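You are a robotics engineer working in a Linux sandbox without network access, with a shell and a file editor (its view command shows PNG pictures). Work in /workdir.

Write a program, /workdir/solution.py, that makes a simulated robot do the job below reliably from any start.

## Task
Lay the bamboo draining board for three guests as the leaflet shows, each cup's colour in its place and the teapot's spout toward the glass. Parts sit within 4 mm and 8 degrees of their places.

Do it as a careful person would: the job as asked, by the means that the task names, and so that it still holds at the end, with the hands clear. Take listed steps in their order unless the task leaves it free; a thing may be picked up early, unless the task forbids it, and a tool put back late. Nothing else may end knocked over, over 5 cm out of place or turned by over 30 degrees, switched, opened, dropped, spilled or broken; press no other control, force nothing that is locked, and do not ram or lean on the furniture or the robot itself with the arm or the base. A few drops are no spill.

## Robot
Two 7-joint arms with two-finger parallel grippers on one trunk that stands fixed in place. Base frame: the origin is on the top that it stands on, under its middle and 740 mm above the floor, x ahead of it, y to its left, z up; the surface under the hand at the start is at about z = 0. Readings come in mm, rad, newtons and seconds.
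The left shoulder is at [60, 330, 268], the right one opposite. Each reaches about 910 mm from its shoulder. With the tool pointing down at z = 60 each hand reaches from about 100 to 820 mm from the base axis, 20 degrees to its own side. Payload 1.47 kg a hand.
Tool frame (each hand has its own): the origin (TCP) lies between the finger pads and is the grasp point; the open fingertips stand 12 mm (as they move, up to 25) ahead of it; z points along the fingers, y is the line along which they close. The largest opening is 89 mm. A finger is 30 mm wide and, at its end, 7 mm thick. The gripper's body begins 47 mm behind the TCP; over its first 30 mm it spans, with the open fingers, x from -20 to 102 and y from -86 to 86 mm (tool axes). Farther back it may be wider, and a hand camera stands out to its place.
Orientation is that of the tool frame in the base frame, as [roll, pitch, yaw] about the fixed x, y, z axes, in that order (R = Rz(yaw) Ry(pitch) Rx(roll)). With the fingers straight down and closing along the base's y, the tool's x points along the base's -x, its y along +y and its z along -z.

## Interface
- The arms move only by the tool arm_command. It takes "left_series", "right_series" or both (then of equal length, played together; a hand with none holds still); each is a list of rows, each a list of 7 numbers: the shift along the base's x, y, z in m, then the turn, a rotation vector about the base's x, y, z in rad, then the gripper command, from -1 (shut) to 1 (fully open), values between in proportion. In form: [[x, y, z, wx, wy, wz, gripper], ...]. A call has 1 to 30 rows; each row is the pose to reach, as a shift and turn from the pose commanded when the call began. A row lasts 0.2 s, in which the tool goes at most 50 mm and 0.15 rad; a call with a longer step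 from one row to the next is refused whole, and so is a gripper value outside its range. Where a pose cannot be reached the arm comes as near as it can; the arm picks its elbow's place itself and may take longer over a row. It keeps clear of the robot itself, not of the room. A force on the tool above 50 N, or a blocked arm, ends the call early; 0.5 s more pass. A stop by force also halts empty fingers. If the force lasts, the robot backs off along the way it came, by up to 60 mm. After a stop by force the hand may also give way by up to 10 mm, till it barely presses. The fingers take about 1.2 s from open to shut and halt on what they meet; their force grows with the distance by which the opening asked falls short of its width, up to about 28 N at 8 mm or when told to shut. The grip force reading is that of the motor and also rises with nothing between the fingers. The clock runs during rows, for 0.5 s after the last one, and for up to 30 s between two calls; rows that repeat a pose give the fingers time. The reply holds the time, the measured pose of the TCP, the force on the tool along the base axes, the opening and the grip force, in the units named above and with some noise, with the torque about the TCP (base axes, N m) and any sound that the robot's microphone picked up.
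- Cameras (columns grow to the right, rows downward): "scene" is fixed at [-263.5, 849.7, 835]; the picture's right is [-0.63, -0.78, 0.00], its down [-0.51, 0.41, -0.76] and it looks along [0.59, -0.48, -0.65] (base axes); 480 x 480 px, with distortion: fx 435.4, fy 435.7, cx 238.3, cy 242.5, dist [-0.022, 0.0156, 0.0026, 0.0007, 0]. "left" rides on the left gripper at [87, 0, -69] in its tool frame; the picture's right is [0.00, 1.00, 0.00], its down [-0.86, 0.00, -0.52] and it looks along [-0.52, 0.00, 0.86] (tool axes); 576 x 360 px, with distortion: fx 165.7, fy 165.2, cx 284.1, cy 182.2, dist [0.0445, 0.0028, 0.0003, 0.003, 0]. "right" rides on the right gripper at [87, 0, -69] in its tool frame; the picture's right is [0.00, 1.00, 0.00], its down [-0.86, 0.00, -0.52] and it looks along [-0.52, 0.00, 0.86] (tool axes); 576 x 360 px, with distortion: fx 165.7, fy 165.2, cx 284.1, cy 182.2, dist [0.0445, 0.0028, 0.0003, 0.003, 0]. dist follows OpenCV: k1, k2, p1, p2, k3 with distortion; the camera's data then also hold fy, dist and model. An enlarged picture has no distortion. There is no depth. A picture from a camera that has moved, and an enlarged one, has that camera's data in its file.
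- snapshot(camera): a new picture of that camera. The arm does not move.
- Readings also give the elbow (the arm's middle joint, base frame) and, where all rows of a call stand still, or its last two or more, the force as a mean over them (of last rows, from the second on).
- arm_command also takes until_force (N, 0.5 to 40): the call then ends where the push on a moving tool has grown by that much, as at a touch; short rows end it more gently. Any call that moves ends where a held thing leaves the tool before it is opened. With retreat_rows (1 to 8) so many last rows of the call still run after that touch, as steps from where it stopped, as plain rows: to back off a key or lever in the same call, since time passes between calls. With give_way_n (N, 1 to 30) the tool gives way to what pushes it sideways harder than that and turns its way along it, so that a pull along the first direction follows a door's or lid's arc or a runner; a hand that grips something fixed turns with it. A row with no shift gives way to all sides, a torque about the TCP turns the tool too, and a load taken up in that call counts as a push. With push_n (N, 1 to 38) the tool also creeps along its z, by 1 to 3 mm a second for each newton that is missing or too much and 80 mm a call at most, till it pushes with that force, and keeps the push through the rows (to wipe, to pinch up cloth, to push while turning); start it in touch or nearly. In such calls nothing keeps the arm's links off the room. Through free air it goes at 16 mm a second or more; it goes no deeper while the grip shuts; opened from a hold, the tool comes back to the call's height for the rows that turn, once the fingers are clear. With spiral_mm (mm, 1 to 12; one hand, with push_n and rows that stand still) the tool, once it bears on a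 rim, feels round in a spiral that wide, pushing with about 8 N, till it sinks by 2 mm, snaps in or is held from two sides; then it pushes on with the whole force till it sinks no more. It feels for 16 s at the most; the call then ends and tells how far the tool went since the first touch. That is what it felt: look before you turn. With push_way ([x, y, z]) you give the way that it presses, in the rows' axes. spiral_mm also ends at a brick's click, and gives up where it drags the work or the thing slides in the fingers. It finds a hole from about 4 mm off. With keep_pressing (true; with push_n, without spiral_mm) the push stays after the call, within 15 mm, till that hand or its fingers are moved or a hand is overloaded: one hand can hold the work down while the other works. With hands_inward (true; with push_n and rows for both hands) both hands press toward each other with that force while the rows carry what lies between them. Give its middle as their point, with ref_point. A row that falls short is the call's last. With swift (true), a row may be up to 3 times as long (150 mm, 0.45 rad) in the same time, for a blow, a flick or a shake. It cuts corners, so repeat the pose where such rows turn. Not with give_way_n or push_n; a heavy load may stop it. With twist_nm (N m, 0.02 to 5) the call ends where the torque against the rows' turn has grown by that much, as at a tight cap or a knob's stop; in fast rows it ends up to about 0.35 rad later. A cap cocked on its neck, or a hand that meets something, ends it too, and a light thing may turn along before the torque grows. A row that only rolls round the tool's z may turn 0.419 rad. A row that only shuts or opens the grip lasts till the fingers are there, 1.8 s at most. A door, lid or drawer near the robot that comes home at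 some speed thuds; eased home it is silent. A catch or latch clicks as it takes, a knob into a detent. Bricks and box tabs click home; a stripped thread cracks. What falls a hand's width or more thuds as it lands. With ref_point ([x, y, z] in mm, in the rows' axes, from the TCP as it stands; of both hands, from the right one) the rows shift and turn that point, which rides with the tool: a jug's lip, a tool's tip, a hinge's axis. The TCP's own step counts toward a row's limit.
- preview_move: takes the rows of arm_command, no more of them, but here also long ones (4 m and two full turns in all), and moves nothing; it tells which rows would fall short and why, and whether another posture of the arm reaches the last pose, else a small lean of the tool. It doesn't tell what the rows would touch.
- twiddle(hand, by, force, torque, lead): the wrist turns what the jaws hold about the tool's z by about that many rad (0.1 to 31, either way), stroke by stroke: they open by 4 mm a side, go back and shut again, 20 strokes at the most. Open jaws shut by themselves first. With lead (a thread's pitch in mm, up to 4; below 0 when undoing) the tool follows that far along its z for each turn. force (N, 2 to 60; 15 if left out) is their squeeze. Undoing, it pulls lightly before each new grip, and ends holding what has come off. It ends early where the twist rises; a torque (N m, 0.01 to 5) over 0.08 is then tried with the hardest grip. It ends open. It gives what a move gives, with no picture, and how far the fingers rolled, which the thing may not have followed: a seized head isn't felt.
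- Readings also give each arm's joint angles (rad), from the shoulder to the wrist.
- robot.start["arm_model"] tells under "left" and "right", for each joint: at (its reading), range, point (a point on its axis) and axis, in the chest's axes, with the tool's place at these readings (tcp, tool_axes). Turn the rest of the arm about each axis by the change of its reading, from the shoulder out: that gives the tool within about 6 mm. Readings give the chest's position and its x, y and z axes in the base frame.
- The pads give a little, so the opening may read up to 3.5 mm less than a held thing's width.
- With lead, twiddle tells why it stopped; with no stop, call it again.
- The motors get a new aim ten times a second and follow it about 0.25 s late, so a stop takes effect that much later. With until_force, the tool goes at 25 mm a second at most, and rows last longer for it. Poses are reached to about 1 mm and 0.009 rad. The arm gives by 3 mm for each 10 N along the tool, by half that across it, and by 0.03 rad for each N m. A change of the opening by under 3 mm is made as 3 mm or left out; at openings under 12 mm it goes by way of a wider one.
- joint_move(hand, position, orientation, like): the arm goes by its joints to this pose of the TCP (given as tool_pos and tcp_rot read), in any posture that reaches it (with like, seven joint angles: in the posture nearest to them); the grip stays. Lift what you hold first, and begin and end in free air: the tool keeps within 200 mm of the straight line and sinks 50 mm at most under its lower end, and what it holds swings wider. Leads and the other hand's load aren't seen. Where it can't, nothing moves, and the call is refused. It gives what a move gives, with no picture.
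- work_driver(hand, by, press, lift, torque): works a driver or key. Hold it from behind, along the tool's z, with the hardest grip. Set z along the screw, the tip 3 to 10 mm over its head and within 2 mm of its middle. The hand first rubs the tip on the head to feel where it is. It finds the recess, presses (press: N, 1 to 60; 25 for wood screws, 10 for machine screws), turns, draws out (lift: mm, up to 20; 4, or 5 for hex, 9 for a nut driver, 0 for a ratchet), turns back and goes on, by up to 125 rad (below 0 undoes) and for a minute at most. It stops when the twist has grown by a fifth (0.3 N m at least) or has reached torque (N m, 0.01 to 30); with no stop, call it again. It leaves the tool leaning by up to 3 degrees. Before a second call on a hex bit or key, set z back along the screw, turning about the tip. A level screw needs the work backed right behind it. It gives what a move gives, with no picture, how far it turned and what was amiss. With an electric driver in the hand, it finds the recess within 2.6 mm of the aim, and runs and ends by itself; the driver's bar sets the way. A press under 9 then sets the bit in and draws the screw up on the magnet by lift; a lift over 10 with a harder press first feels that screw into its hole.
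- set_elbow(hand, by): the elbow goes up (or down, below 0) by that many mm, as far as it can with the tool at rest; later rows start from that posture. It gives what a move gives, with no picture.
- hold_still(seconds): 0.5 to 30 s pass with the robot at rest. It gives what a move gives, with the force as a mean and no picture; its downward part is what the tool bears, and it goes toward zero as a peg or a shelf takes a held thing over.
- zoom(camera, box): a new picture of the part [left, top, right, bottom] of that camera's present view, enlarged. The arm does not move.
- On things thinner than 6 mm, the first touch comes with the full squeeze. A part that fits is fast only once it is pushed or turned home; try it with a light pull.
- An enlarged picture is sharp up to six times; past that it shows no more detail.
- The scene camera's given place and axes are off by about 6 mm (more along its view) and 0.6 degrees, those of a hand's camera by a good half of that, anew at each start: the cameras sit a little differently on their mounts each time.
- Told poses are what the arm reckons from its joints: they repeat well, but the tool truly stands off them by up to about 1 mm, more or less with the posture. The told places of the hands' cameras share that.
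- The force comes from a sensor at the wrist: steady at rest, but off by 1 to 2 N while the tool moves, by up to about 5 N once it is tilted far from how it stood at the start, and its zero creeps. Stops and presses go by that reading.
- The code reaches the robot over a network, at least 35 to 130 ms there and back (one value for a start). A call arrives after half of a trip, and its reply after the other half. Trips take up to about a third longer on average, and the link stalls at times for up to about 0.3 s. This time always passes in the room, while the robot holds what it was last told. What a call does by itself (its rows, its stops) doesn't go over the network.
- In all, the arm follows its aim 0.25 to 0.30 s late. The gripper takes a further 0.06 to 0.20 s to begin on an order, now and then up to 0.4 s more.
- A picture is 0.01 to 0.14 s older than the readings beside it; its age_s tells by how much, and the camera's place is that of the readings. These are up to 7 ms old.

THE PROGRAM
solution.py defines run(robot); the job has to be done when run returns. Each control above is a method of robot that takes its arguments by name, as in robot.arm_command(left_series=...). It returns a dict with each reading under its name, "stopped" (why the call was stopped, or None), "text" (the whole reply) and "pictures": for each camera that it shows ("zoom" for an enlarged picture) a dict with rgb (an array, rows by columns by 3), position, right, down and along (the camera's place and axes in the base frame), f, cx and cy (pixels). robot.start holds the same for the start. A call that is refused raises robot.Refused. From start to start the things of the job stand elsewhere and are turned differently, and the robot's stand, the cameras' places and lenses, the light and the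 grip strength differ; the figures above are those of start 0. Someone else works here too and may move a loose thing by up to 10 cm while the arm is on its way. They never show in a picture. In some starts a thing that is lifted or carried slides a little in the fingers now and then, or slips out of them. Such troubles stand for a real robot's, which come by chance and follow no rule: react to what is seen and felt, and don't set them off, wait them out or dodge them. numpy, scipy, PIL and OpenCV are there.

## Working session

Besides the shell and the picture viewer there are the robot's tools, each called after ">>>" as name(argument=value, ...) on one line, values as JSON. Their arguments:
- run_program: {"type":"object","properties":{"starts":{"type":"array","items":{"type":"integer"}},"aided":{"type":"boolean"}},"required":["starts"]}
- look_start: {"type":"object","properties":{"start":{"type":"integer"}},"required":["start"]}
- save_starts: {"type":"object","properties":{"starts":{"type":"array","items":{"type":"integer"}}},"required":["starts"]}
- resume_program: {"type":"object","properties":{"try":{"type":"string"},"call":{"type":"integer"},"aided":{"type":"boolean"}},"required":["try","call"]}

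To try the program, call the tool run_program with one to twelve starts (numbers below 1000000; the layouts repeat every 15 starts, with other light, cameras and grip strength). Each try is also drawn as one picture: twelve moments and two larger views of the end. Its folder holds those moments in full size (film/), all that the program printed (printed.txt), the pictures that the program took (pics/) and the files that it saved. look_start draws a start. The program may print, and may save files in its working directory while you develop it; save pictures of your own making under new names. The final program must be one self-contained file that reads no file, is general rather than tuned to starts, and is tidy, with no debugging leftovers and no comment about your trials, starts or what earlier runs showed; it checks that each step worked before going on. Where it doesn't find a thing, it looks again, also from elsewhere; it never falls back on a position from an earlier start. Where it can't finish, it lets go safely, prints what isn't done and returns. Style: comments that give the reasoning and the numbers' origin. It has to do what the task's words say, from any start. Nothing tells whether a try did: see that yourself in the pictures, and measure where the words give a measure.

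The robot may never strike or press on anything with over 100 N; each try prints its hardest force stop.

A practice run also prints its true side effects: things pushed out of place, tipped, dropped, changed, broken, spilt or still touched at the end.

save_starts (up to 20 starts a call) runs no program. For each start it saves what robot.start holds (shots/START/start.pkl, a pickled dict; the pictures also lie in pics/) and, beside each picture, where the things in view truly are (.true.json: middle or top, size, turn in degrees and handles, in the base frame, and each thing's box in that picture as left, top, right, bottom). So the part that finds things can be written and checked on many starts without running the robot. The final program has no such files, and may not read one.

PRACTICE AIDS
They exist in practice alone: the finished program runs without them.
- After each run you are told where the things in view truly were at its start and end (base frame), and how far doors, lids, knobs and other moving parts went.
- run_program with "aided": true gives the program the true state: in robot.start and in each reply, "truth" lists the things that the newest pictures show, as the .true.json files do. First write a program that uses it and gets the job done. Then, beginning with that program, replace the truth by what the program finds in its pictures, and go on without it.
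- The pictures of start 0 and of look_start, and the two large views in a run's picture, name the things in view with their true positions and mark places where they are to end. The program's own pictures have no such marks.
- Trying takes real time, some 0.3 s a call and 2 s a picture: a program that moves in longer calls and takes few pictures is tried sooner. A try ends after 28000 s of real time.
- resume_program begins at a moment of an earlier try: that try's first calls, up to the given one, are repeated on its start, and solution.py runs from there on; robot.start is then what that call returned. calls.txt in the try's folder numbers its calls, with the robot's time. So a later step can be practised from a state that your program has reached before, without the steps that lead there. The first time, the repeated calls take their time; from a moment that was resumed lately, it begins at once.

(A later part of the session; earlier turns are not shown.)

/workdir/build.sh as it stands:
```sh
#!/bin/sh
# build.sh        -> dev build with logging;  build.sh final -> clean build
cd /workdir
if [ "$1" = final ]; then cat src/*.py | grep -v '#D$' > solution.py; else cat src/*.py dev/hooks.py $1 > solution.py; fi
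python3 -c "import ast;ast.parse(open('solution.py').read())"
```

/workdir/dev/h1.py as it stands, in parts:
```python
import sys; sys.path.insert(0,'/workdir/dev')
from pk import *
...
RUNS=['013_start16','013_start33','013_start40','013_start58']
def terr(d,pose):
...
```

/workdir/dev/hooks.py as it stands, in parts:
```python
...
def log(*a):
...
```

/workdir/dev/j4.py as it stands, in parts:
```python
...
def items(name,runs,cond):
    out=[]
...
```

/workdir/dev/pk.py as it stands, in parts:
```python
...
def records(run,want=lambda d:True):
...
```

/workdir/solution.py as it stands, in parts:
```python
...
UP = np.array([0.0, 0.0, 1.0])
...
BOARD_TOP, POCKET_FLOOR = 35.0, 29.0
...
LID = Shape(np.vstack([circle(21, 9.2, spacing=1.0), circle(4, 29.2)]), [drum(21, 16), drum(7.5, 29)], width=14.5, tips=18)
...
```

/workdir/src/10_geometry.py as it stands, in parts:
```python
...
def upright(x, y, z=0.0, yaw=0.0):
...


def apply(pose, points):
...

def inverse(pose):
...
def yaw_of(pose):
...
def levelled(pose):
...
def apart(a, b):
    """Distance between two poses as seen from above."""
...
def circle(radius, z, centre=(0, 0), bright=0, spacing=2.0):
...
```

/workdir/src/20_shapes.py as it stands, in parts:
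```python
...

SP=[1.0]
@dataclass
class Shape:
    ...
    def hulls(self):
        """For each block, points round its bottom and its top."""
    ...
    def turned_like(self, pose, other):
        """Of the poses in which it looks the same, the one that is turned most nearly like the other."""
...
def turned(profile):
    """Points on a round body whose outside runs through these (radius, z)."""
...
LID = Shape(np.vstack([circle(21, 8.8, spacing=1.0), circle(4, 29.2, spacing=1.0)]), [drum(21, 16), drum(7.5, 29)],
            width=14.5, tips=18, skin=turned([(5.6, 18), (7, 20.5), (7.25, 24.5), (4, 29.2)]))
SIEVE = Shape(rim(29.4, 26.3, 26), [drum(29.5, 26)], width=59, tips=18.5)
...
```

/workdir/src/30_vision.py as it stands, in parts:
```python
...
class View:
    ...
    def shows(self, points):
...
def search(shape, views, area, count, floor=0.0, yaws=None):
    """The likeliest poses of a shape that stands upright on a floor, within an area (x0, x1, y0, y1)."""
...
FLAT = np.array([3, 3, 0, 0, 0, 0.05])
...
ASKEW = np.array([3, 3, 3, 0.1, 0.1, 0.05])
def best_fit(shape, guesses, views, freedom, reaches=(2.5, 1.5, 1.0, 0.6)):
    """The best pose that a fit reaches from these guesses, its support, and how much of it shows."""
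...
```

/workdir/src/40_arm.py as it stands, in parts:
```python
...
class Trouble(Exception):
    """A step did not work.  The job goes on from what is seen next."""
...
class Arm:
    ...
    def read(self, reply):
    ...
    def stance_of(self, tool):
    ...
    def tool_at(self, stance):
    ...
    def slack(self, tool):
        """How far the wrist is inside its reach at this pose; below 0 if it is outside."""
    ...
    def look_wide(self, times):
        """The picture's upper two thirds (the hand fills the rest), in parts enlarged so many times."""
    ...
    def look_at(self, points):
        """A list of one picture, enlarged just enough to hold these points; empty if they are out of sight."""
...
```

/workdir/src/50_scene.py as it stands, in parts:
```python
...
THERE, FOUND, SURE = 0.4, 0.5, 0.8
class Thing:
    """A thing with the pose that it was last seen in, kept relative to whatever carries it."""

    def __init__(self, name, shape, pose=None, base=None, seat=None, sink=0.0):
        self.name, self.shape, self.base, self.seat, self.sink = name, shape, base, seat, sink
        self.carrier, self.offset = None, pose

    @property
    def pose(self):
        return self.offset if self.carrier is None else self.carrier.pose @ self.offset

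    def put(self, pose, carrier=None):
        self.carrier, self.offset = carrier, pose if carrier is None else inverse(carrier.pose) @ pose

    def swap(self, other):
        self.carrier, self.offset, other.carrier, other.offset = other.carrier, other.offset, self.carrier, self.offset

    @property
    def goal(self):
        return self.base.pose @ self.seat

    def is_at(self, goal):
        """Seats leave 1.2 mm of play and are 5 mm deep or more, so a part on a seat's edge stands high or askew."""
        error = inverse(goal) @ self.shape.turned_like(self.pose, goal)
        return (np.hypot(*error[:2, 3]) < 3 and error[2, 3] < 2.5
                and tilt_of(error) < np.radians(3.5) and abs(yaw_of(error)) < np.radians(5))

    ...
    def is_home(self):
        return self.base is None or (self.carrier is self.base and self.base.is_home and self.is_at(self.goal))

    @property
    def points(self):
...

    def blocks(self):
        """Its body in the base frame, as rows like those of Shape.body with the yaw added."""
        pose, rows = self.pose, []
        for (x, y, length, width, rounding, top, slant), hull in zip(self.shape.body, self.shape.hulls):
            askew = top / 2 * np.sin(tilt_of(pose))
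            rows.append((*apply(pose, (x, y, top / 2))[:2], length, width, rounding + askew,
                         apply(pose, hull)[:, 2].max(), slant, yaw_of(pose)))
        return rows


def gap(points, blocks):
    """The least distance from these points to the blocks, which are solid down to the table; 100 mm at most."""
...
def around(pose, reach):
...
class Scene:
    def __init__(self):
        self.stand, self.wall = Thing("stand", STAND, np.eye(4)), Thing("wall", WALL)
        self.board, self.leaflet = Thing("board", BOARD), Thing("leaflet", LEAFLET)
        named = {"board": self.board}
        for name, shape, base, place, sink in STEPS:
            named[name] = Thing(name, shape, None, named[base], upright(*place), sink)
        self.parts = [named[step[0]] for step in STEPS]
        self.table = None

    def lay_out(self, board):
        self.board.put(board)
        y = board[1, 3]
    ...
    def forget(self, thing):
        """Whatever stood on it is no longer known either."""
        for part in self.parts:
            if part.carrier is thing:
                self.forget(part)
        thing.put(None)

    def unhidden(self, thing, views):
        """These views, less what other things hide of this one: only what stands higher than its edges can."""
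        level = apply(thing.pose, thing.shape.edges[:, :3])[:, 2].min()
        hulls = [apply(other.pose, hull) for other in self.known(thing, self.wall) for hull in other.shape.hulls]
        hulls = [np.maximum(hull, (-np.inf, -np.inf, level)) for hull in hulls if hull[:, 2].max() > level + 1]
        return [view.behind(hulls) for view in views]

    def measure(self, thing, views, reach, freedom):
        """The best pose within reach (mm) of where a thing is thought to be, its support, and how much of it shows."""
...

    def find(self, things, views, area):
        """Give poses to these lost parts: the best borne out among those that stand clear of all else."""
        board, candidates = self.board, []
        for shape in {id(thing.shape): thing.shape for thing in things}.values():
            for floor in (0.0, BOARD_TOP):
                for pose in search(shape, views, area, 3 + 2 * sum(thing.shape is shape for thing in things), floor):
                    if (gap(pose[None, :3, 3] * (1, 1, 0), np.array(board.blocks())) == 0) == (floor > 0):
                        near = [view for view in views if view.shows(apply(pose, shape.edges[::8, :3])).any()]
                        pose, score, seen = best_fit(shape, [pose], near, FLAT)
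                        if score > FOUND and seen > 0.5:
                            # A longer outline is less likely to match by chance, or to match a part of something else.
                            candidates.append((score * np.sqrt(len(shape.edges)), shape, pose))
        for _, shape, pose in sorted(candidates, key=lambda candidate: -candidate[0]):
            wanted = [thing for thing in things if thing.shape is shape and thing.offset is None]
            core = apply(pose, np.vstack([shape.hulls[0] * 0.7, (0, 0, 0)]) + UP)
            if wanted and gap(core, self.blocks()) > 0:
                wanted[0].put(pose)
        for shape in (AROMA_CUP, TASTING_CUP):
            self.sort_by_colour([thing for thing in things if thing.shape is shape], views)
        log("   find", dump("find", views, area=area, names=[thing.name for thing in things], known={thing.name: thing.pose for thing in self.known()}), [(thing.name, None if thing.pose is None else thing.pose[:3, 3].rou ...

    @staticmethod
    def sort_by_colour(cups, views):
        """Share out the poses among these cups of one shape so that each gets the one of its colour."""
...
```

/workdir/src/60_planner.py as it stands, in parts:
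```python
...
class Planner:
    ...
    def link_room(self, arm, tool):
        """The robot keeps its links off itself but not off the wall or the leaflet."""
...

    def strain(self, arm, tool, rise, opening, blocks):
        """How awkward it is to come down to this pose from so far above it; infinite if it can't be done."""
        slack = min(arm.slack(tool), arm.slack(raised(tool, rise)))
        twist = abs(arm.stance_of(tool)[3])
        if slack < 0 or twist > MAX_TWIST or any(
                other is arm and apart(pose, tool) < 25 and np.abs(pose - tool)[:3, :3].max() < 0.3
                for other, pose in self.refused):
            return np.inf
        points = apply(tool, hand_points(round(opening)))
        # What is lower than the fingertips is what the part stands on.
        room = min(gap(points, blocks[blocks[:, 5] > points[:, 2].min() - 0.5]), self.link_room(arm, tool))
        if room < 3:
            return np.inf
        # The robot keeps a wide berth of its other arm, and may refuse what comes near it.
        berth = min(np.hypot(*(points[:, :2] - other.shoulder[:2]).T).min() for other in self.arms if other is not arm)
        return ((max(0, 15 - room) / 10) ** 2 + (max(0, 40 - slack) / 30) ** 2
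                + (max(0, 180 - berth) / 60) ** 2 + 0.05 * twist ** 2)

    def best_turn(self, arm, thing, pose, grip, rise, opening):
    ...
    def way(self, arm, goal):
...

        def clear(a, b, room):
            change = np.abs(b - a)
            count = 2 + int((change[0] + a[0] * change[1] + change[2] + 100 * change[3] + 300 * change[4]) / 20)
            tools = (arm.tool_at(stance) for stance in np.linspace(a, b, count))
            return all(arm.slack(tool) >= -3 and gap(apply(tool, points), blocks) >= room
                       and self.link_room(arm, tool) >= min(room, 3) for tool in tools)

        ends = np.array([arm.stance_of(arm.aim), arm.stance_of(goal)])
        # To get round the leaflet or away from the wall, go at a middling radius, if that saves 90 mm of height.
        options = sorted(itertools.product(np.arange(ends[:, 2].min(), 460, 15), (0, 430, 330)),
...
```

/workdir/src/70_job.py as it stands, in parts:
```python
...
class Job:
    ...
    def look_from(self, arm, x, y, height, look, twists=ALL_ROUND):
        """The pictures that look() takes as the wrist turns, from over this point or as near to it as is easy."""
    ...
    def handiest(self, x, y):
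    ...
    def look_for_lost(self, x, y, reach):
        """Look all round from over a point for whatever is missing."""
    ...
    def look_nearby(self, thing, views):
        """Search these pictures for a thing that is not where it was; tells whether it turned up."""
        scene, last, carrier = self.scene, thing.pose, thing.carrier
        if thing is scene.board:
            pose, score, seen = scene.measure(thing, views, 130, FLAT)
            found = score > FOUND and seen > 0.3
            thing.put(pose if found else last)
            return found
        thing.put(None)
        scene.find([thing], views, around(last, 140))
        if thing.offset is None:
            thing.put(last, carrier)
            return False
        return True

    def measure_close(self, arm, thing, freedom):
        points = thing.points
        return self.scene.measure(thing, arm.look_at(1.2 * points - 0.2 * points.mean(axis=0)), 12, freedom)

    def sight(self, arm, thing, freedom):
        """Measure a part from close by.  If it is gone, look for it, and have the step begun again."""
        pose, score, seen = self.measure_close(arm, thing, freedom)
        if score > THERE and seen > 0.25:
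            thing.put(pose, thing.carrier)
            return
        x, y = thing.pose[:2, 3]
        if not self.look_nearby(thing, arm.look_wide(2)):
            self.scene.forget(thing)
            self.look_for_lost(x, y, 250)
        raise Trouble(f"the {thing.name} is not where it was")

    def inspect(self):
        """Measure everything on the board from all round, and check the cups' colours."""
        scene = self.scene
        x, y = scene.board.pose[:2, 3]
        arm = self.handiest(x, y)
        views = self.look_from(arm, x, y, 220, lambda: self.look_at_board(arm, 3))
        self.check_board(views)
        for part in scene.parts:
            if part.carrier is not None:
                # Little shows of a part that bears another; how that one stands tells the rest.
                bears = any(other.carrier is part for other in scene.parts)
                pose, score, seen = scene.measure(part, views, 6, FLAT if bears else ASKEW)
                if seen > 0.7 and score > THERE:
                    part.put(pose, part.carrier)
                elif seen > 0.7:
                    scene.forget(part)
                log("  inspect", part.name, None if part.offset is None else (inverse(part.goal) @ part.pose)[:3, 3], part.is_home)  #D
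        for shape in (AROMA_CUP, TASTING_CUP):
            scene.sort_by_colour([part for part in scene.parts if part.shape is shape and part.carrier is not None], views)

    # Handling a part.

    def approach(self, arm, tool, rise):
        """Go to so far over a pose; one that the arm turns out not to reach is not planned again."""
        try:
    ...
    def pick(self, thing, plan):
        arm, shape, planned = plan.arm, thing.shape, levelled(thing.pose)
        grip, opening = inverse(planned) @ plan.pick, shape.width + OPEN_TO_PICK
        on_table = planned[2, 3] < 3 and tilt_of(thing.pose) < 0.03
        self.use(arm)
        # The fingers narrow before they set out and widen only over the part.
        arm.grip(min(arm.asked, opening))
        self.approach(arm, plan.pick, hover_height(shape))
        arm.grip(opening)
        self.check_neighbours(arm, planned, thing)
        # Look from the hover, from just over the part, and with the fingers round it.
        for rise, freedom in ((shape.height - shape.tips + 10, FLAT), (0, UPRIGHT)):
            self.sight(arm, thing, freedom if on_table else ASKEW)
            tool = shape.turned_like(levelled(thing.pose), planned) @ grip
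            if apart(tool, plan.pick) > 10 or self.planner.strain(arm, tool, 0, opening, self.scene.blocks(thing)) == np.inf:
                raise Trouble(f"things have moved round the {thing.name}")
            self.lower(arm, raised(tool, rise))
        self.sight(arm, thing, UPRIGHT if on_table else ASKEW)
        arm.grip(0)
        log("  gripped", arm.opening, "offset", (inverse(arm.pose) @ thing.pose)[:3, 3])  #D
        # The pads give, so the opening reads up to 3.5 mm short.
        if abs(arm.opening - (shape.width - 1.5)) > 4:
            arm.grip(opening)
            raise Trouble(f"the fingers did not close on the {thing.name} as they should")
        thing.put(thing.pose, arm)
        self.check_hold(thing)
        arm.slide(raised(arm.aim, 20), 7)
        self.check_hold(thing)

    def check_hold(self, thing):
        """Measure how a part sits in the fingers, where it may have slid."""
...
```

View /tmp/m.png

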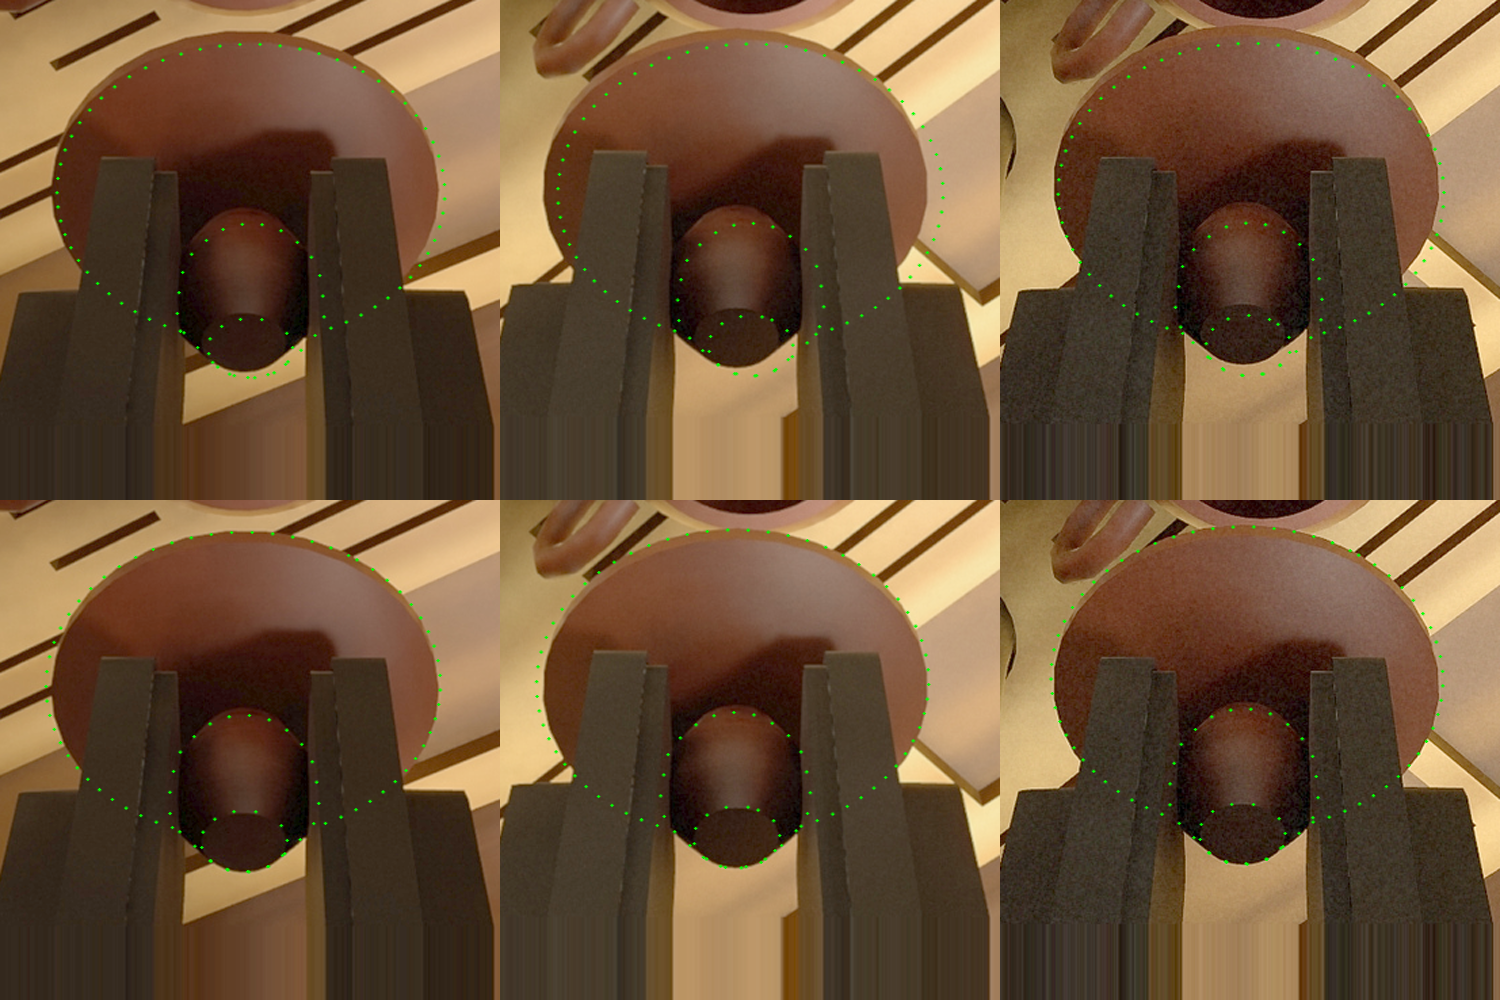

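```bash
cd /workdir && cat > dev/h5.py <<'E'
import sys; sys.path.insert(0,'/workdir/dev')
from h1 import *
D=[d for r in RUNS for d in records(r,lambda d:d['kind']=='measure' and d['name']=='lid' and d['result'][1]>.39 and d['result'][2]>.3)]
def ev(tag,sh):
    G=collections.defaultdict(list)
    for d in D:
        p,s,n=best_fit(sh,[d['guess']],d['views'],d['freedom'])
        G[(int(d['held']),int(p[2,3]>50),len(d['views']))].append([*terr(d,p),s])
    print(tag,*[f"{k}:{np.mean(v,0).round(1).tolist()[:4]}sd{np.std(v,0)[2]:.1f} s{np.min(v,0)[4]:.2f}".replace(' ','') for k,v in sorted(G.items())])
import dataclasses as dc
for r in (21,20.8):
  for zs in (7.0,):
    for b in (0,-1):
      for knob in ([(5.6,17),(7,20),(7.1,24.5),(4,29.2)],):
        ev((r,zs,b),dc.replace(LID,edges=np.vstack([circle(r,8.8,spacing=1.0),circle(4,29.2,spacing=1.0)]),skirt=circle(r,zs,bright=b,spacing=1.0),skin=turned(knob)))
ev('only low',dc.replace(LID,edges=np.vstack([circle(20.9,7.8,spacing=1.0),circle(4,29.2,spacing=1.0)]),skin=turned(knob)))
E
python3 dev/h5.py
```

```text
(21, 7.0, 0) (0,0,1):[-0.2,-1.2,-0.7,0.0]sd0.3s0.60 (0,1,1):[-0.0,-0.6,-0.6,0.2]sd0.6s0.57 (0,1,9):[0.3,-0.6,0.6,1.4]sd0.1s0.37 (1,0,1):[0.0,-1.0,-0.8,0.7]sd0.3s0.60 (1,1,1):[0.2,-0.6,0.2,-0.7]sd1.0s0.49
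(21, 7.0, -1) (0,0,1):[-0.3,-1.2,-0.8,0.0]sd0.3s0.60 (0,1,1):[-0.0,-0.6,-0.6,0.2]sd0.6s0.57 (0,1,9):[0.3,-0.6,0.5,1.4]sd0.1s0.37 (1,0,1):[-0.0,-1.0,-0.8,0.5]sd0.3s0.60 (1,1,1):[1.0,-1.2,1.3,-1.2]sd1.2s0.48
(20.8, 7.0, 0) (0,0,1):[0.1,-1.0,-0.3,0.0]sd0.5s0.55 (0,1,1):[0.4,-1.0,0.5,0.4]sd0.6s0.60 (0,1,9):[0.3,-0.6,0.6,1.2]sd0.2s0.38 (1,0,1):[0.5,-0.7,-0.2,0.7]sd0.3s0.60 (1,1,1):[0.8,-1.1,1.2,-0.3]sd1.0s0.53
(20.8, 7.0, -1) (0,0,1):[0.1,-1.0,-0.3,0.0]sd0.5s0.55 (0,1,1):[0.4,-1.0,0.6,0.3]sd0.6s0.60 (0,1,9):[0.2,-0.7,0.5,1.2]sd0.2s0.37 (1,0,1):[0.5,-0.7,-0.2,0.6]sd0.3s0.60 (1,1,1):[1.4,-1.5,2.1,-1.1]sd1.0s0.47
only low (0,0,1):[-0.5,-1.3,-0.6,0.0]sd1.2s0.56 (0,1,1):[0.2,-0.8,0.4,1.3]sd1.0s0.60 (0,1,9):[0.3,-0.5,1.2,1.3]sd0.0s0.37 (1,0,1):[-0.6,-1.2,-1.3,1.6]sd0.9s0.56 (1,1,1):[1.0,-1.2,1.5,-0.8]sd0.4s0.69
```

```bash
cd /workdir && python3 - <<'E'
p='src/20_shapes.py'; s=open(p).read()
s=s.replace('SP=[1.0]\n','').replace("SP[0]","1.0").replace("skin=turned([(5.6, 18), (7, 20.5), (7.25, 24.5), (4, 29.2)]))","skirt=circle(21, 7, spacing=1.0),\n            skin=turned([(5.6, 17), (7, 20), (7.1, 24.5), (4, 29.2)]))")
open(p,'w').write(s)
E
sed -n 222,232p runs/013_start16/calls.txt; grep -n -B4 -A3 STOPPED runs/013_start16/log.txt runs/013_start40/log.txt | cut -d: -f2- | sed 's/measure //; s/, / /g; s/   */ /g'| cut -c1-220 | head -50
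```

```text
222 228.7 s arm_command
223 228.8 s zoom
224 230.9 s arm_command
225 231.0 s zoom
226 232.3 s arm_command
227 232.5 s zoom
228 234.1 s arm_command
229 234.3 s zoom
230 235.4 s arm_command
231 236.6 s arm_command
232 238.2 s joint_move
runs/013_start16/log.txt-89- 230.9 hold 58.0 [0.23 -0.63 40.13]
runs/013_start16/log.txt-90- 232.3 36 glass moved [-0.16 0.52 -0.69] tilt 0.91 yaw -0.0 sup 0.94 seen 0.32 err [-0.5 0.9 -0.8] ttilt 0
runs/013_start16/log.txt-91- 232.3 hold 58.0 [0.2 -1.18 40.82]
runs/013_start16/log.txt-92- 232.3 travel left [[623.91 -1.26 104.56 1.52 0.0] [495.17 -0.9 135.44 0.11 0.02]]
93: 234.1 STOPPED arm_command stopped in row 2 (left hand): the held thing left the tool; the commanded pose is now the measured one
runs/013_start16/log.txt-94- 234.1 37 glass moved [4.22 1.24 -10.89] tilt 12.11 yaw -1.19 sup 0.15 seen 0.19 err [11.7 -70.4 55.2] ttilt 82
runs/013_start16/log.txt-95- 234.1 hold 22.7 [4.65 -1.31 51.7]
runs/013_start16/log.txt-96- 234.1 TROUBLE (move) the glass has slipped
--
runs/013_start40/log.txt-159- 325.5 hold 58.3 [0.41 -0.05 40.39]
runs/013_start40/log.txt-160- 326.9 66 sieve moved [-0.46 -0.23 -0.12] tilt 0.33 yaw 0.0 sup 0.84 seen 0.84 err [0.3 -0.9 -0.1] ttilt 0
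runs/013_start40/log.txt-161- 326.9 hold 58.3 [0.02 0.29 40.51]
runs/013_start40/log.txt-162- 326.9 travel right [[336.65 -0.38 89.94 0.12 0.0] [379.66 0.62 196.25 -0.1 -0.0]]
163: 328.4 STOPPED joint_move stopped (right hand): the held thing left the tool; the commanded pose is now the measured one
runs/013_start40/log.txt-164- 328.4 67 sieve moved [-1.02 2.2 -0.65] tilt 1.0 yaw 0.01 sup -0.05 seen 0.38 err [6.0 11.3 47.4] ttilt 3
runs/013_start40/log.txt-165- 328.4 hold 28.4 [-1.53 -1.58 41.17]
runs/013_start40/log.txt-166- 328.4 TROUBLE (move) the sieve has slipped
```

```bash
cd /workdir && python3 - <<'E'
def sub(p, pairs):
    s=open(p).read()
    for a,b in pairs:
        assert s.count(a)==1,(p,a,s.count(a))
        s=s.replace(a,b)
    open(p,'w').write(s)

sub('src/50_scene.py',[
('''    def is_at(self, goal):
        """Seats leave 1.2 mm of play and are 5 mm deep or more, so a part on a seat's edge stands high or askew."""
        error = inverse(goal) @ self.shape.turned_like(self.pose, goal)
''','''    def sits(self, pose):
        """Seats leave 1.2 mm of play and are 5 mm deep or more, so a part on a seat's edge stands high or askew."""
        error = inverse(self.goal) @ self.shape.turned_like(pose, self.goal)
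'''),
('''self.base.is_home and self.is_at(self.goal))
''','''self.base.is_home and self.sits(self.pose))

    def seen_at(self, pose):
        """In its seat a part stands on the seat's floor, which is known better than a picture tells."""
        if self.base.is_home and self.sits(pose):
            self.put(upright(*pose[:2, 3], self.goal[2, 3], yaw_of(pose)), self.base)
        else:
            self.put(pose)
'''),
('''        level = apply(thing.pose, thing.shape.edges[:, :3])[:, 2].min()
''','''        level = apply(thing.pose, thing.shape.edges[:, :3])[:, 2].min()
'''),
('''    def find(self, things, views, area):
        """Give poses to these lost parts: the best borne out among those that stand clear of all else."""
        board, candidates = self.board, []
        for shape in {id(thing.shape): thing.shape for thing in things}.values():
            for floor in (0.0, BOARD_TOP):
                for pose in search(shape, views, area, 3 + 2 * sum(thing.shape is shape for thing in things), floor):
                    if (gap(pose[None, :3, 3] * (1, 1, 0), np.array(board.blocks())) == 0) == (floor > 0):
                        near = [view for view in views if view.shows(apply(pose, shape.edges[::8, :3])).any()]
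                        pose, score, seen = best_fit(shape, [pose], near, FLAT)
                        if score > FOUND and seen > 0.5:
                            # A longer outline is less likely to match by chance, or to match a part of something else.
                            candidates.append((score * np.sqrt(len(shape.edges)), shape, pose))
        for _, shape, pose in sorted(candidates, key=lambda candidate: -candidate[0]):
            wanted = [thing for thing in things if thing.shape is shape and thing.offset is None]
            core = apply(pose, np.vstack([shape.hulls[0] * 0.7, (0, 0, 0)]) + UP)
            if wanted and gap(core, self.blocks()) > 0:
                wanted[0].put(pose)
''','''    def guesses(self, shape, views, area, count):
        """Where parts of a shape may stand: on the table, or on the board and whatever is laid on it."""
        board = np.array(self.board.blocks())
        for pose in search(shape, views, area, count):
            if gap(pose[None, :3, 3], board) > 0:
                yield pose, FLAT
        if self.begun:
            seats = [part.goal[2, 3] for part in self.parts if part.shape is shape and part.base.is_home]
            outline = self.board.points
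            x0, y0 = np.maximum(area[::2], outline[:, :2].min(axis=0))
            x1, y1 = np.minimum(area[1::2], outline[:, :2].max(axis=0))
            # An outline is still found from 3 mm above or below, so levels 6 mm apart miss nothing.
            for level in {round(level / 6) * 6 - 1 for level in (29, 35, 41, 47, *seats, *np.add(seats, 6))}:
                for pose in search(shape, views, (x0, x1, y0, y1), 2, level) if x0 < x1 and y0 < y1 else []:
                    yield pose, ASKEW

    def find(self, things, views, area):
        """Give poses to these lost parts: the best borne out among those that stand clear of all else."""
        candidates = []
        for shape in {id(thing.shape): thing.shape for thing in things}.values():
            for pose, freedom in self.guesses(shape, views, area, 3 + 2 * sum(thing.shape is shape for thing in things)):
                near = [view for view in views if view.shows(apply(pose, shape.edges[::8, :3])).any()]
                pose, score, seen = best_fit(shape, [pose], near, freedom)
                if score > FOUND and seen > 0.5:
                    # A longer outline is less likely to match by chance, or to match a part of something else.
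                    candidates.append((score * np.sqrt(len(shape.edges)), shape, pose))
        for _, shape, pose in sorted(candidates, key=lambda candidate: -candidate[0]):
            wanted = [thing for thing in things if thing.shape is shape and thing.offset is None]
            if wanted:
                # Its middle, from just above where a seat would hold it, must be free of all else.
                core = np.maximum(np.vstack([shape.hulls[0] * 0.7, (0, 0, 0)]), (-np.inf, -np.inf, wanted[0].sink + 2))
                if gap(apply(pose, core), self.blocks()) > 0:
                    wanted[0].put(pose)
'''),
('''            self.sort_by_colour([thing for thing in things if thing.shape is shape], views)
''','''            self.sort_by_colour([thing for thing in things if thing.shape is shape], views)
        for thing in things:
            if thing.offset is not None:
                thing.seen_at(thing.pose)
'''),
('''        self.table = None

''','''        self.table = None
        self.begun = False  # until a part has been picked up, all are on the table

'''),
])

sub('src/60_planner.py',[
('''        room = min(gap(points, blocks[blocks[:, 5] > points[:, 2].min() - 0.5]), self.link_room(arm, tool))
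        if room < 3:
            return np.inf
        # The robot keeps a wide berth of its other arm, and may refuse what comes near it.
        berth = min(np.hypot(*(points[:, :2] - other.shoulder[:2]).T).min() for other in self.arms if other is not arm)
        return ((max(0, 15 - room) / 10) ** 2 + (max(0, 40 - slack) / 30) ** 2
                + (max(0, 180 - berth) / 60) ** 2 + 0.05 * twist ** 2)
''','''        room = min(gap(points, blocks[blocks[:, 5] > points[:, 2].min() - 0.5]), self.link_room(arm, tool))
        berth = min(self.berth(arm, points), self.berth(arm, points + rise * UP))
        if room < 3 or berth < -20:
            return np.inf
        return ((max(0, 15 - room) / 10) ** 2 + (max(0, 40 - slack) / 30) ** 2
                + (max(0, 10 - berth) / 8) ** 2 + 0.05 * twist ** 2)
'''),
('''    def strain(self''','''    def berth(self, arm, points):
        """How far these points of a hand lie beyond where the robot may refuse to go, for fear of meeting itself.

        Its previews keep up to 80 mm off a column's axis, and 135 mm off the other arm's from the shoulder up.
        """
        return min((np.hypot(*(points[:, :2] - other.shoulder[:2]).T)
                    - np.where((other is not arm) & (points[:, 2] > 200), 135, 80)).min() for other in self.arms)

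    def strain(self'''),
('''                other is arm and apart(pose, tool) < 25 and np.abs(pose - tool)[:3, :3].max() < 0.3
''','''                other is arm and apart(pose, tool) < 12 and np.abs(pose - tool)[:3, :3].max() < 0.3
'''),
('''        def clear(a, b, room):
            change = np.abs(b - a)
            count = 2 + int((change[0] + a[0] * change[1] + change[2] + 100 * change[3] + 300 * change[4]) / 20)
            tools = (arm.tool_at(stance) for stance in np.linspace(a, b, count))
            return all(arm.slack(tool) >= -3 and gap(apply(tool, points), blocks) >= room
                       and self.link_room(arm, tool) >= min(room, 3) for tool in tools)

        ends = np.array([arm.stance_of(arm.aim), arm.stance_of(goal)])
''','''        tall = blocks[:, 5] > 200

        def tall_room(tool):
            """Off what can't be passed over.  The links and the robot's berth need less, and get 20 mm's credit."""
            hand = apply(tool, points)
            return min(gap(hand, blocks[tall]), self.link_room(arm, tool) + 20, self.berth(arm, hand) + 20)

        tight = [(tool, tall_room(tool)) for tool in (arm.aim, goal)]

        def is_clear(tool, room):
            # Where a way begins or ends close to something tall, the room need only grow from there.
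            needed = min(room, *(least - 1 + apart(tool, end) / 8 for end, least in tight))
            return arm.slack(tool) >= -3 and gap(apply(tool, points), blocks[~tall]) >= room and tall_room(tool) >= needed

        def clear(a, b, room):
            change = np.abs(b - a)
            count = 2 + int((change[0] + a[0] * change[1] + change[2] + 100 * change[3] + 300 * change[4]) / 20)
            return all(is_clear(arm.tool_at(stance), room) for stance in np.linspace(a, b, count))

        ends = np.array([arm.stance_of(arm.aim), arm.stance_of(goal)])
'''),
])

sub('src/70_job.py',[
('''        if score > THERE and seen > 0.25:
            thing.put(pose, thing.carrier)
            return
''','''        if score > THERE and seen > 0.25:
            return thing.seen_at(pose)
'''),
('''        for part in scene.parts:
            if part.carrier is not None:
                # Little shows of a part that bears another; how that one stands tells the rest.
                bears = any(other.carrier is part for other in scene.parts)
                pose, score, seen = scene.measure(part, views, 6, FLAT if bears else ASKEW)
                if seen > 0.7 and score > THERE:
                    part.put(pose, part.carrier)
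                elif seen > 0.7:
                    scene.forget(part)
                log("  inspect", part.name, None if part.offset is None else (inverse(part.goal) @ part.pose)[:3, 3], part.is_home)  #D
''','''        for part in scene.parts:
            if part.carrier is not None:
                # Little shows of a part that bears another; how that one stands tells the rest.
                freedom = FLAT if any(other.carrier is part for other in scene.parts) else ASKEW
                pose, score, seen = scene.measure(part, views, 6, freedom)
                if seen > 0.7 and not (score > THERE and part.sits(pose)):
                    # Nothing that was laid is touched again without a closer look.
                    x, y = part.pose[:2, 3]
                    arm = self.handiest(x, y)
                    close = self.look_from(arm, x, y, 170, lambda: arm.look_at(part.surround))
                    pose, score, seen = scene.measure(part, close, 12, freedom)
                if seen > 0.7 and score > THERE:
                    part.seen_at(pose)
                elif seen > 0.7:
                    scene.forget(part)
                log("  inspect", part.name, None if part.offset is None else (inverse(part.goal) @ part.pose)[:3, 3], part.is_home)  #D
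'''),
('''        points = thing.points
        return self.scene.measure(thing, arm.look_at(1.2 * points - 0.2 * points.mean(axis=0)), 12, freedom)
''','''        return self.scene.measure(thing, arm.look_at(thing.surround), 12, freedom)
'''),
('''        scene, last, carrier = self.scene, thing.pose, thing.carrier
''','''        scene, last = self.scene, thing.pose
'''),
('''        thing.put(None)
        scene.find([thing], views, around(last, 140))
        if thing.offset is None:
            thing.put(last, carrier)
            return False
        return True
''','''        scene.forget(thing)
        scene.find([thing], views, around(last, 140))
        return thing.offset is not None
'''),
('''        if not self.look_nearby(thing, arm.look_wide(2)):
            self.scene.forget(thing)
            self.look_for_lost(x, y, 250)
''','''        if not self.look_nearby(thing, arm.look_wide(2)):
            self.look_for_lost(x, y, 250)
'''),
('''            tool = shape.turned_like(levelled(thing.pose), planned) @ grip
''','''            if thing.is_home:
                raise Trouble(f"the {thing.name} is in its place after all")
            tool = shape.turned_like(levelled(thing.pose), planned) @ grip
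'''),
('''        thing.put(thing.pose, arm)
        self.check_hold(thing)
''','''        thing.put(thing.pose, arm)
        self.scene.begun = True
        self.check_hold(thing)
'''),
])
sub('src/50_scene.py',[('''    def blocks(self):
        """Its body''','''    @property
    def surround(self):
        """What a picture of it should hold."""
        return 1.2 * self.points - 0.2 * self.points.mean(axis=0)

    def blocks(self):
        """Its body''')])
E
sed -n '/def check_neighbours/,/def measure_close/p' src/70_job.py
```

```text
    def check_neighbours(self, arm, place, thing):
        """Someone may have moved a thing by up to 100 mm, and the hand needs some 90 mm round it."""
        scene = self.scene
        views = arm.look_at(corners((*around(place, 170), 0, 50)))
        for other in (scene.board, *scene.loose()):
            if other is not thing and gap(place[None, :3, 3] * (1, 1, 0), np.array(other.blocks())) < 100:
                _, score, seen = scene.measure(other, views, 6, FLAT)
                if score < THERE and seen > 0.5:
                    self.look_nearby(other, views)

    def look_nearby(self, thing, views):
        """Search these pictures for a thing that is not where it was; tells whether it turned up."""
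        scene, last = self.scene, thing.pose
        if thing is scene.board:
            pose, score, seen = scene.measure(thing, views, 130, FLAT)
            found = score > FOUND and seen > 0.3
            thing.put(pose if found else last)
            return found
        scene.forget(thing)
        scene.find([thing], views, around(last, 140))
        return thing.offset is not None

    def measure_close(self, arm, thing, freedom):
```

```bash
cd /workdir && cat > dev/ed.py <<'E'
def sub(p, pairs):
    s=open('/workdir/src/'+p).read()
    for a,b in pairs:
        assert s.count(a)==1,(p,a,s.count(a))
        s=s.replace(a,b)
    open('/workdir/src/'+p,'w').write(s)
E
python3 - <<'E'
import sys; sys.path.insert(0,'dev')
from ed import sub
sub('60_planner.py',[
('''            """Off what can't be passed over.  The links and the robot's berth need less, and get 20 mm's credit."""
''','''            """Off what can't be passed over; the robot's berth has a margin of its own, and gets 20 mm's credit."""
'''),
('min(gap(hand, blocks[tall]), self.link_room(arm, tool) + 20, self.berth(arm, hand) + 20)','min(gap(hand, blocks[tall]), self.berth(arm, hand) + 20)'),
('''            return arm.slack(tool) >= -3 and gap(apply(tool, points), blocks[~tall]) >= room and tall_room(tool) >= needed
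''','''            return (arm.slack(tool) >= -3 and gap(apply(tool, points), blocks[~tall]) >= room
                    and tall_room(tool) >= needed and self.link_room(arm, tool) >= 2)
''')])
sub('50_scene.py',[("and error[2, 3] < 2.5","and -4 < error[2, 3] < 2.5")])
sub('70_job.py',[
('''                _, score, seen = scene.measure(other, views, 6, FLAT)
                if score < THERE and seen > 0.5:
                    self.look_nearby(other, views)
''','''                last = other.pose
                _, score, seen = scene.measure(other, views, 6, FLAT)
                # If it turns up nowhere else, it may just be in shade, and its place is still kept clear of.
                if score < THERE and seen > 0.5 and not self.look_nearby(other, views):
                    other.put(last)
'''),
('''            found = score > FOUND and seen > 0.3
            thing.put(pose if found else last)
            return found
''','''            thing.put(pose)
            return score > FOUND and seen > 0.3
''')])
E
time python3 dev/p1.py 10 13 1 2 0 4 6 7 14 2>&1 | sed 's/, /,/g'
```

```text
10 14s jar:r0.0 res:l0.0 gla:r2.1L0.35 tea:l0.2 sie:r0.0 lid:l0.0 coa:l0.0 coa:l0.1 coa:l3.6L0.52 aro:l0.0 aro:r0.0h140 aro:r0.0h140 tas:r2.9L0.35 tas:r0.0h140 tas:l0.3
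13 11s jar:l0.1 res:l0.0 gla:r1.0L0.17 tea:l0.3 sie:r0.0 lid:l0.0 coa:r0.8 coa:l0.2h140 coa:l4.0L-0.52h140 aro:l1.1L0.17h140 aro:l0.0 aro:l0.0 tas:r0.0h140 tas:l0.0h140 tas:r1.1L0.17h170
1 8s jar:r0.0 res:l0.0v gla:l0.1 tea:l0.0 sie:r0.0 lid:l0.0 coa:l0.0 coa:l2.1L0.17 coa:r3.1L0.17h140 aro:r0.0h140 aro:l0.0 aro:r0.0h140 tas:r0.0h140 tas:r0.0h140 tas:l0.0
2 13s jar:r0.0 res:r0.0 gla:r0.0 tea:r0.2 sie:r0.0 lid:r0.0 coa:l0.0 coa:l0.0v coa:l3.4v aro:r0.0h140 aro:r0.3h140 aro:r1.0L0.17 tas:r0.0h140 tas:r1.4L0.17 tas:r1.3L0.17
0 23s jar:l0.1 res:l0.0 gla:r0.0 tea:l0.2 sie:l0.0 lid:l0.0 coa:l4.6L0.52 coa:l2.3L0.35 coa:l0.7h140 aro:l2.1L0.17 aro:l1.6L0.17h140 aro:r0.0 tas:l3.1L0.35h140 tas:r1.1h140 tas:r0.0
4 7s jar:r0.0 res:l1.1L0.17h140 gla:r2.6L0.35 tea:l0.1h155 sie:r0.0 lid:l0.0 coa:r0.0 coa:r1.3 coa:l3.9L-0.52h140 aro:r0.0h140 aro:r0.0h140 aro:r0.0h140 tas:r2.1L0.17 tas:r0.0h140 tas:r0.7
6 8s jar:r0.0 res:l2.1L0.35 gla:r2.0L0.17 tea:l0.3v sie:r2.3L0.35 lid:l0.0 coa:r0.2 coa:l0.1h140 coa:r1.5 aro:r0.0 aro:r2.2L0.35h140v aro:r2.1L0.35 tas:r0.0h140 tas:l0.0 tas:r0.0
7 8s jar:l0.0 res:l0.0 gla:l0.0 tea:l0.2 sie:r0.0 lid:l0.0 coa:l2.3L0.17 coa:l2.4L0.35 coa:l0.7h140v aro:l1.0 aro:l1.0L0.17h140 aro:r0.0h140 tas:l1.6L0.17 tas:r0.6h140 tas:r0.0
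14 11s jar:l0.0 res:l0.0 gla:r3.1L0.52 tea:l0.2 sie:l0.1 lid:l0.0 coa:r0.5v coa:l0.1h140 coa:l3.5L-0.52h140 aro:r0.8h140 aro:r0.0h140 aro:r0.0 tas:r0.0h155 tas:r0.0h140 tas:r0.0
real	1m43.836s
user	1m43.289s
sys	0m0.688s
```

```bash
cd /workdir && ./build.sh && df -h /workdir | tail -1 && du -sh runs
```

```text
/dev/vda        252G  2.7G   79G   4% /
1.3G	runs
```

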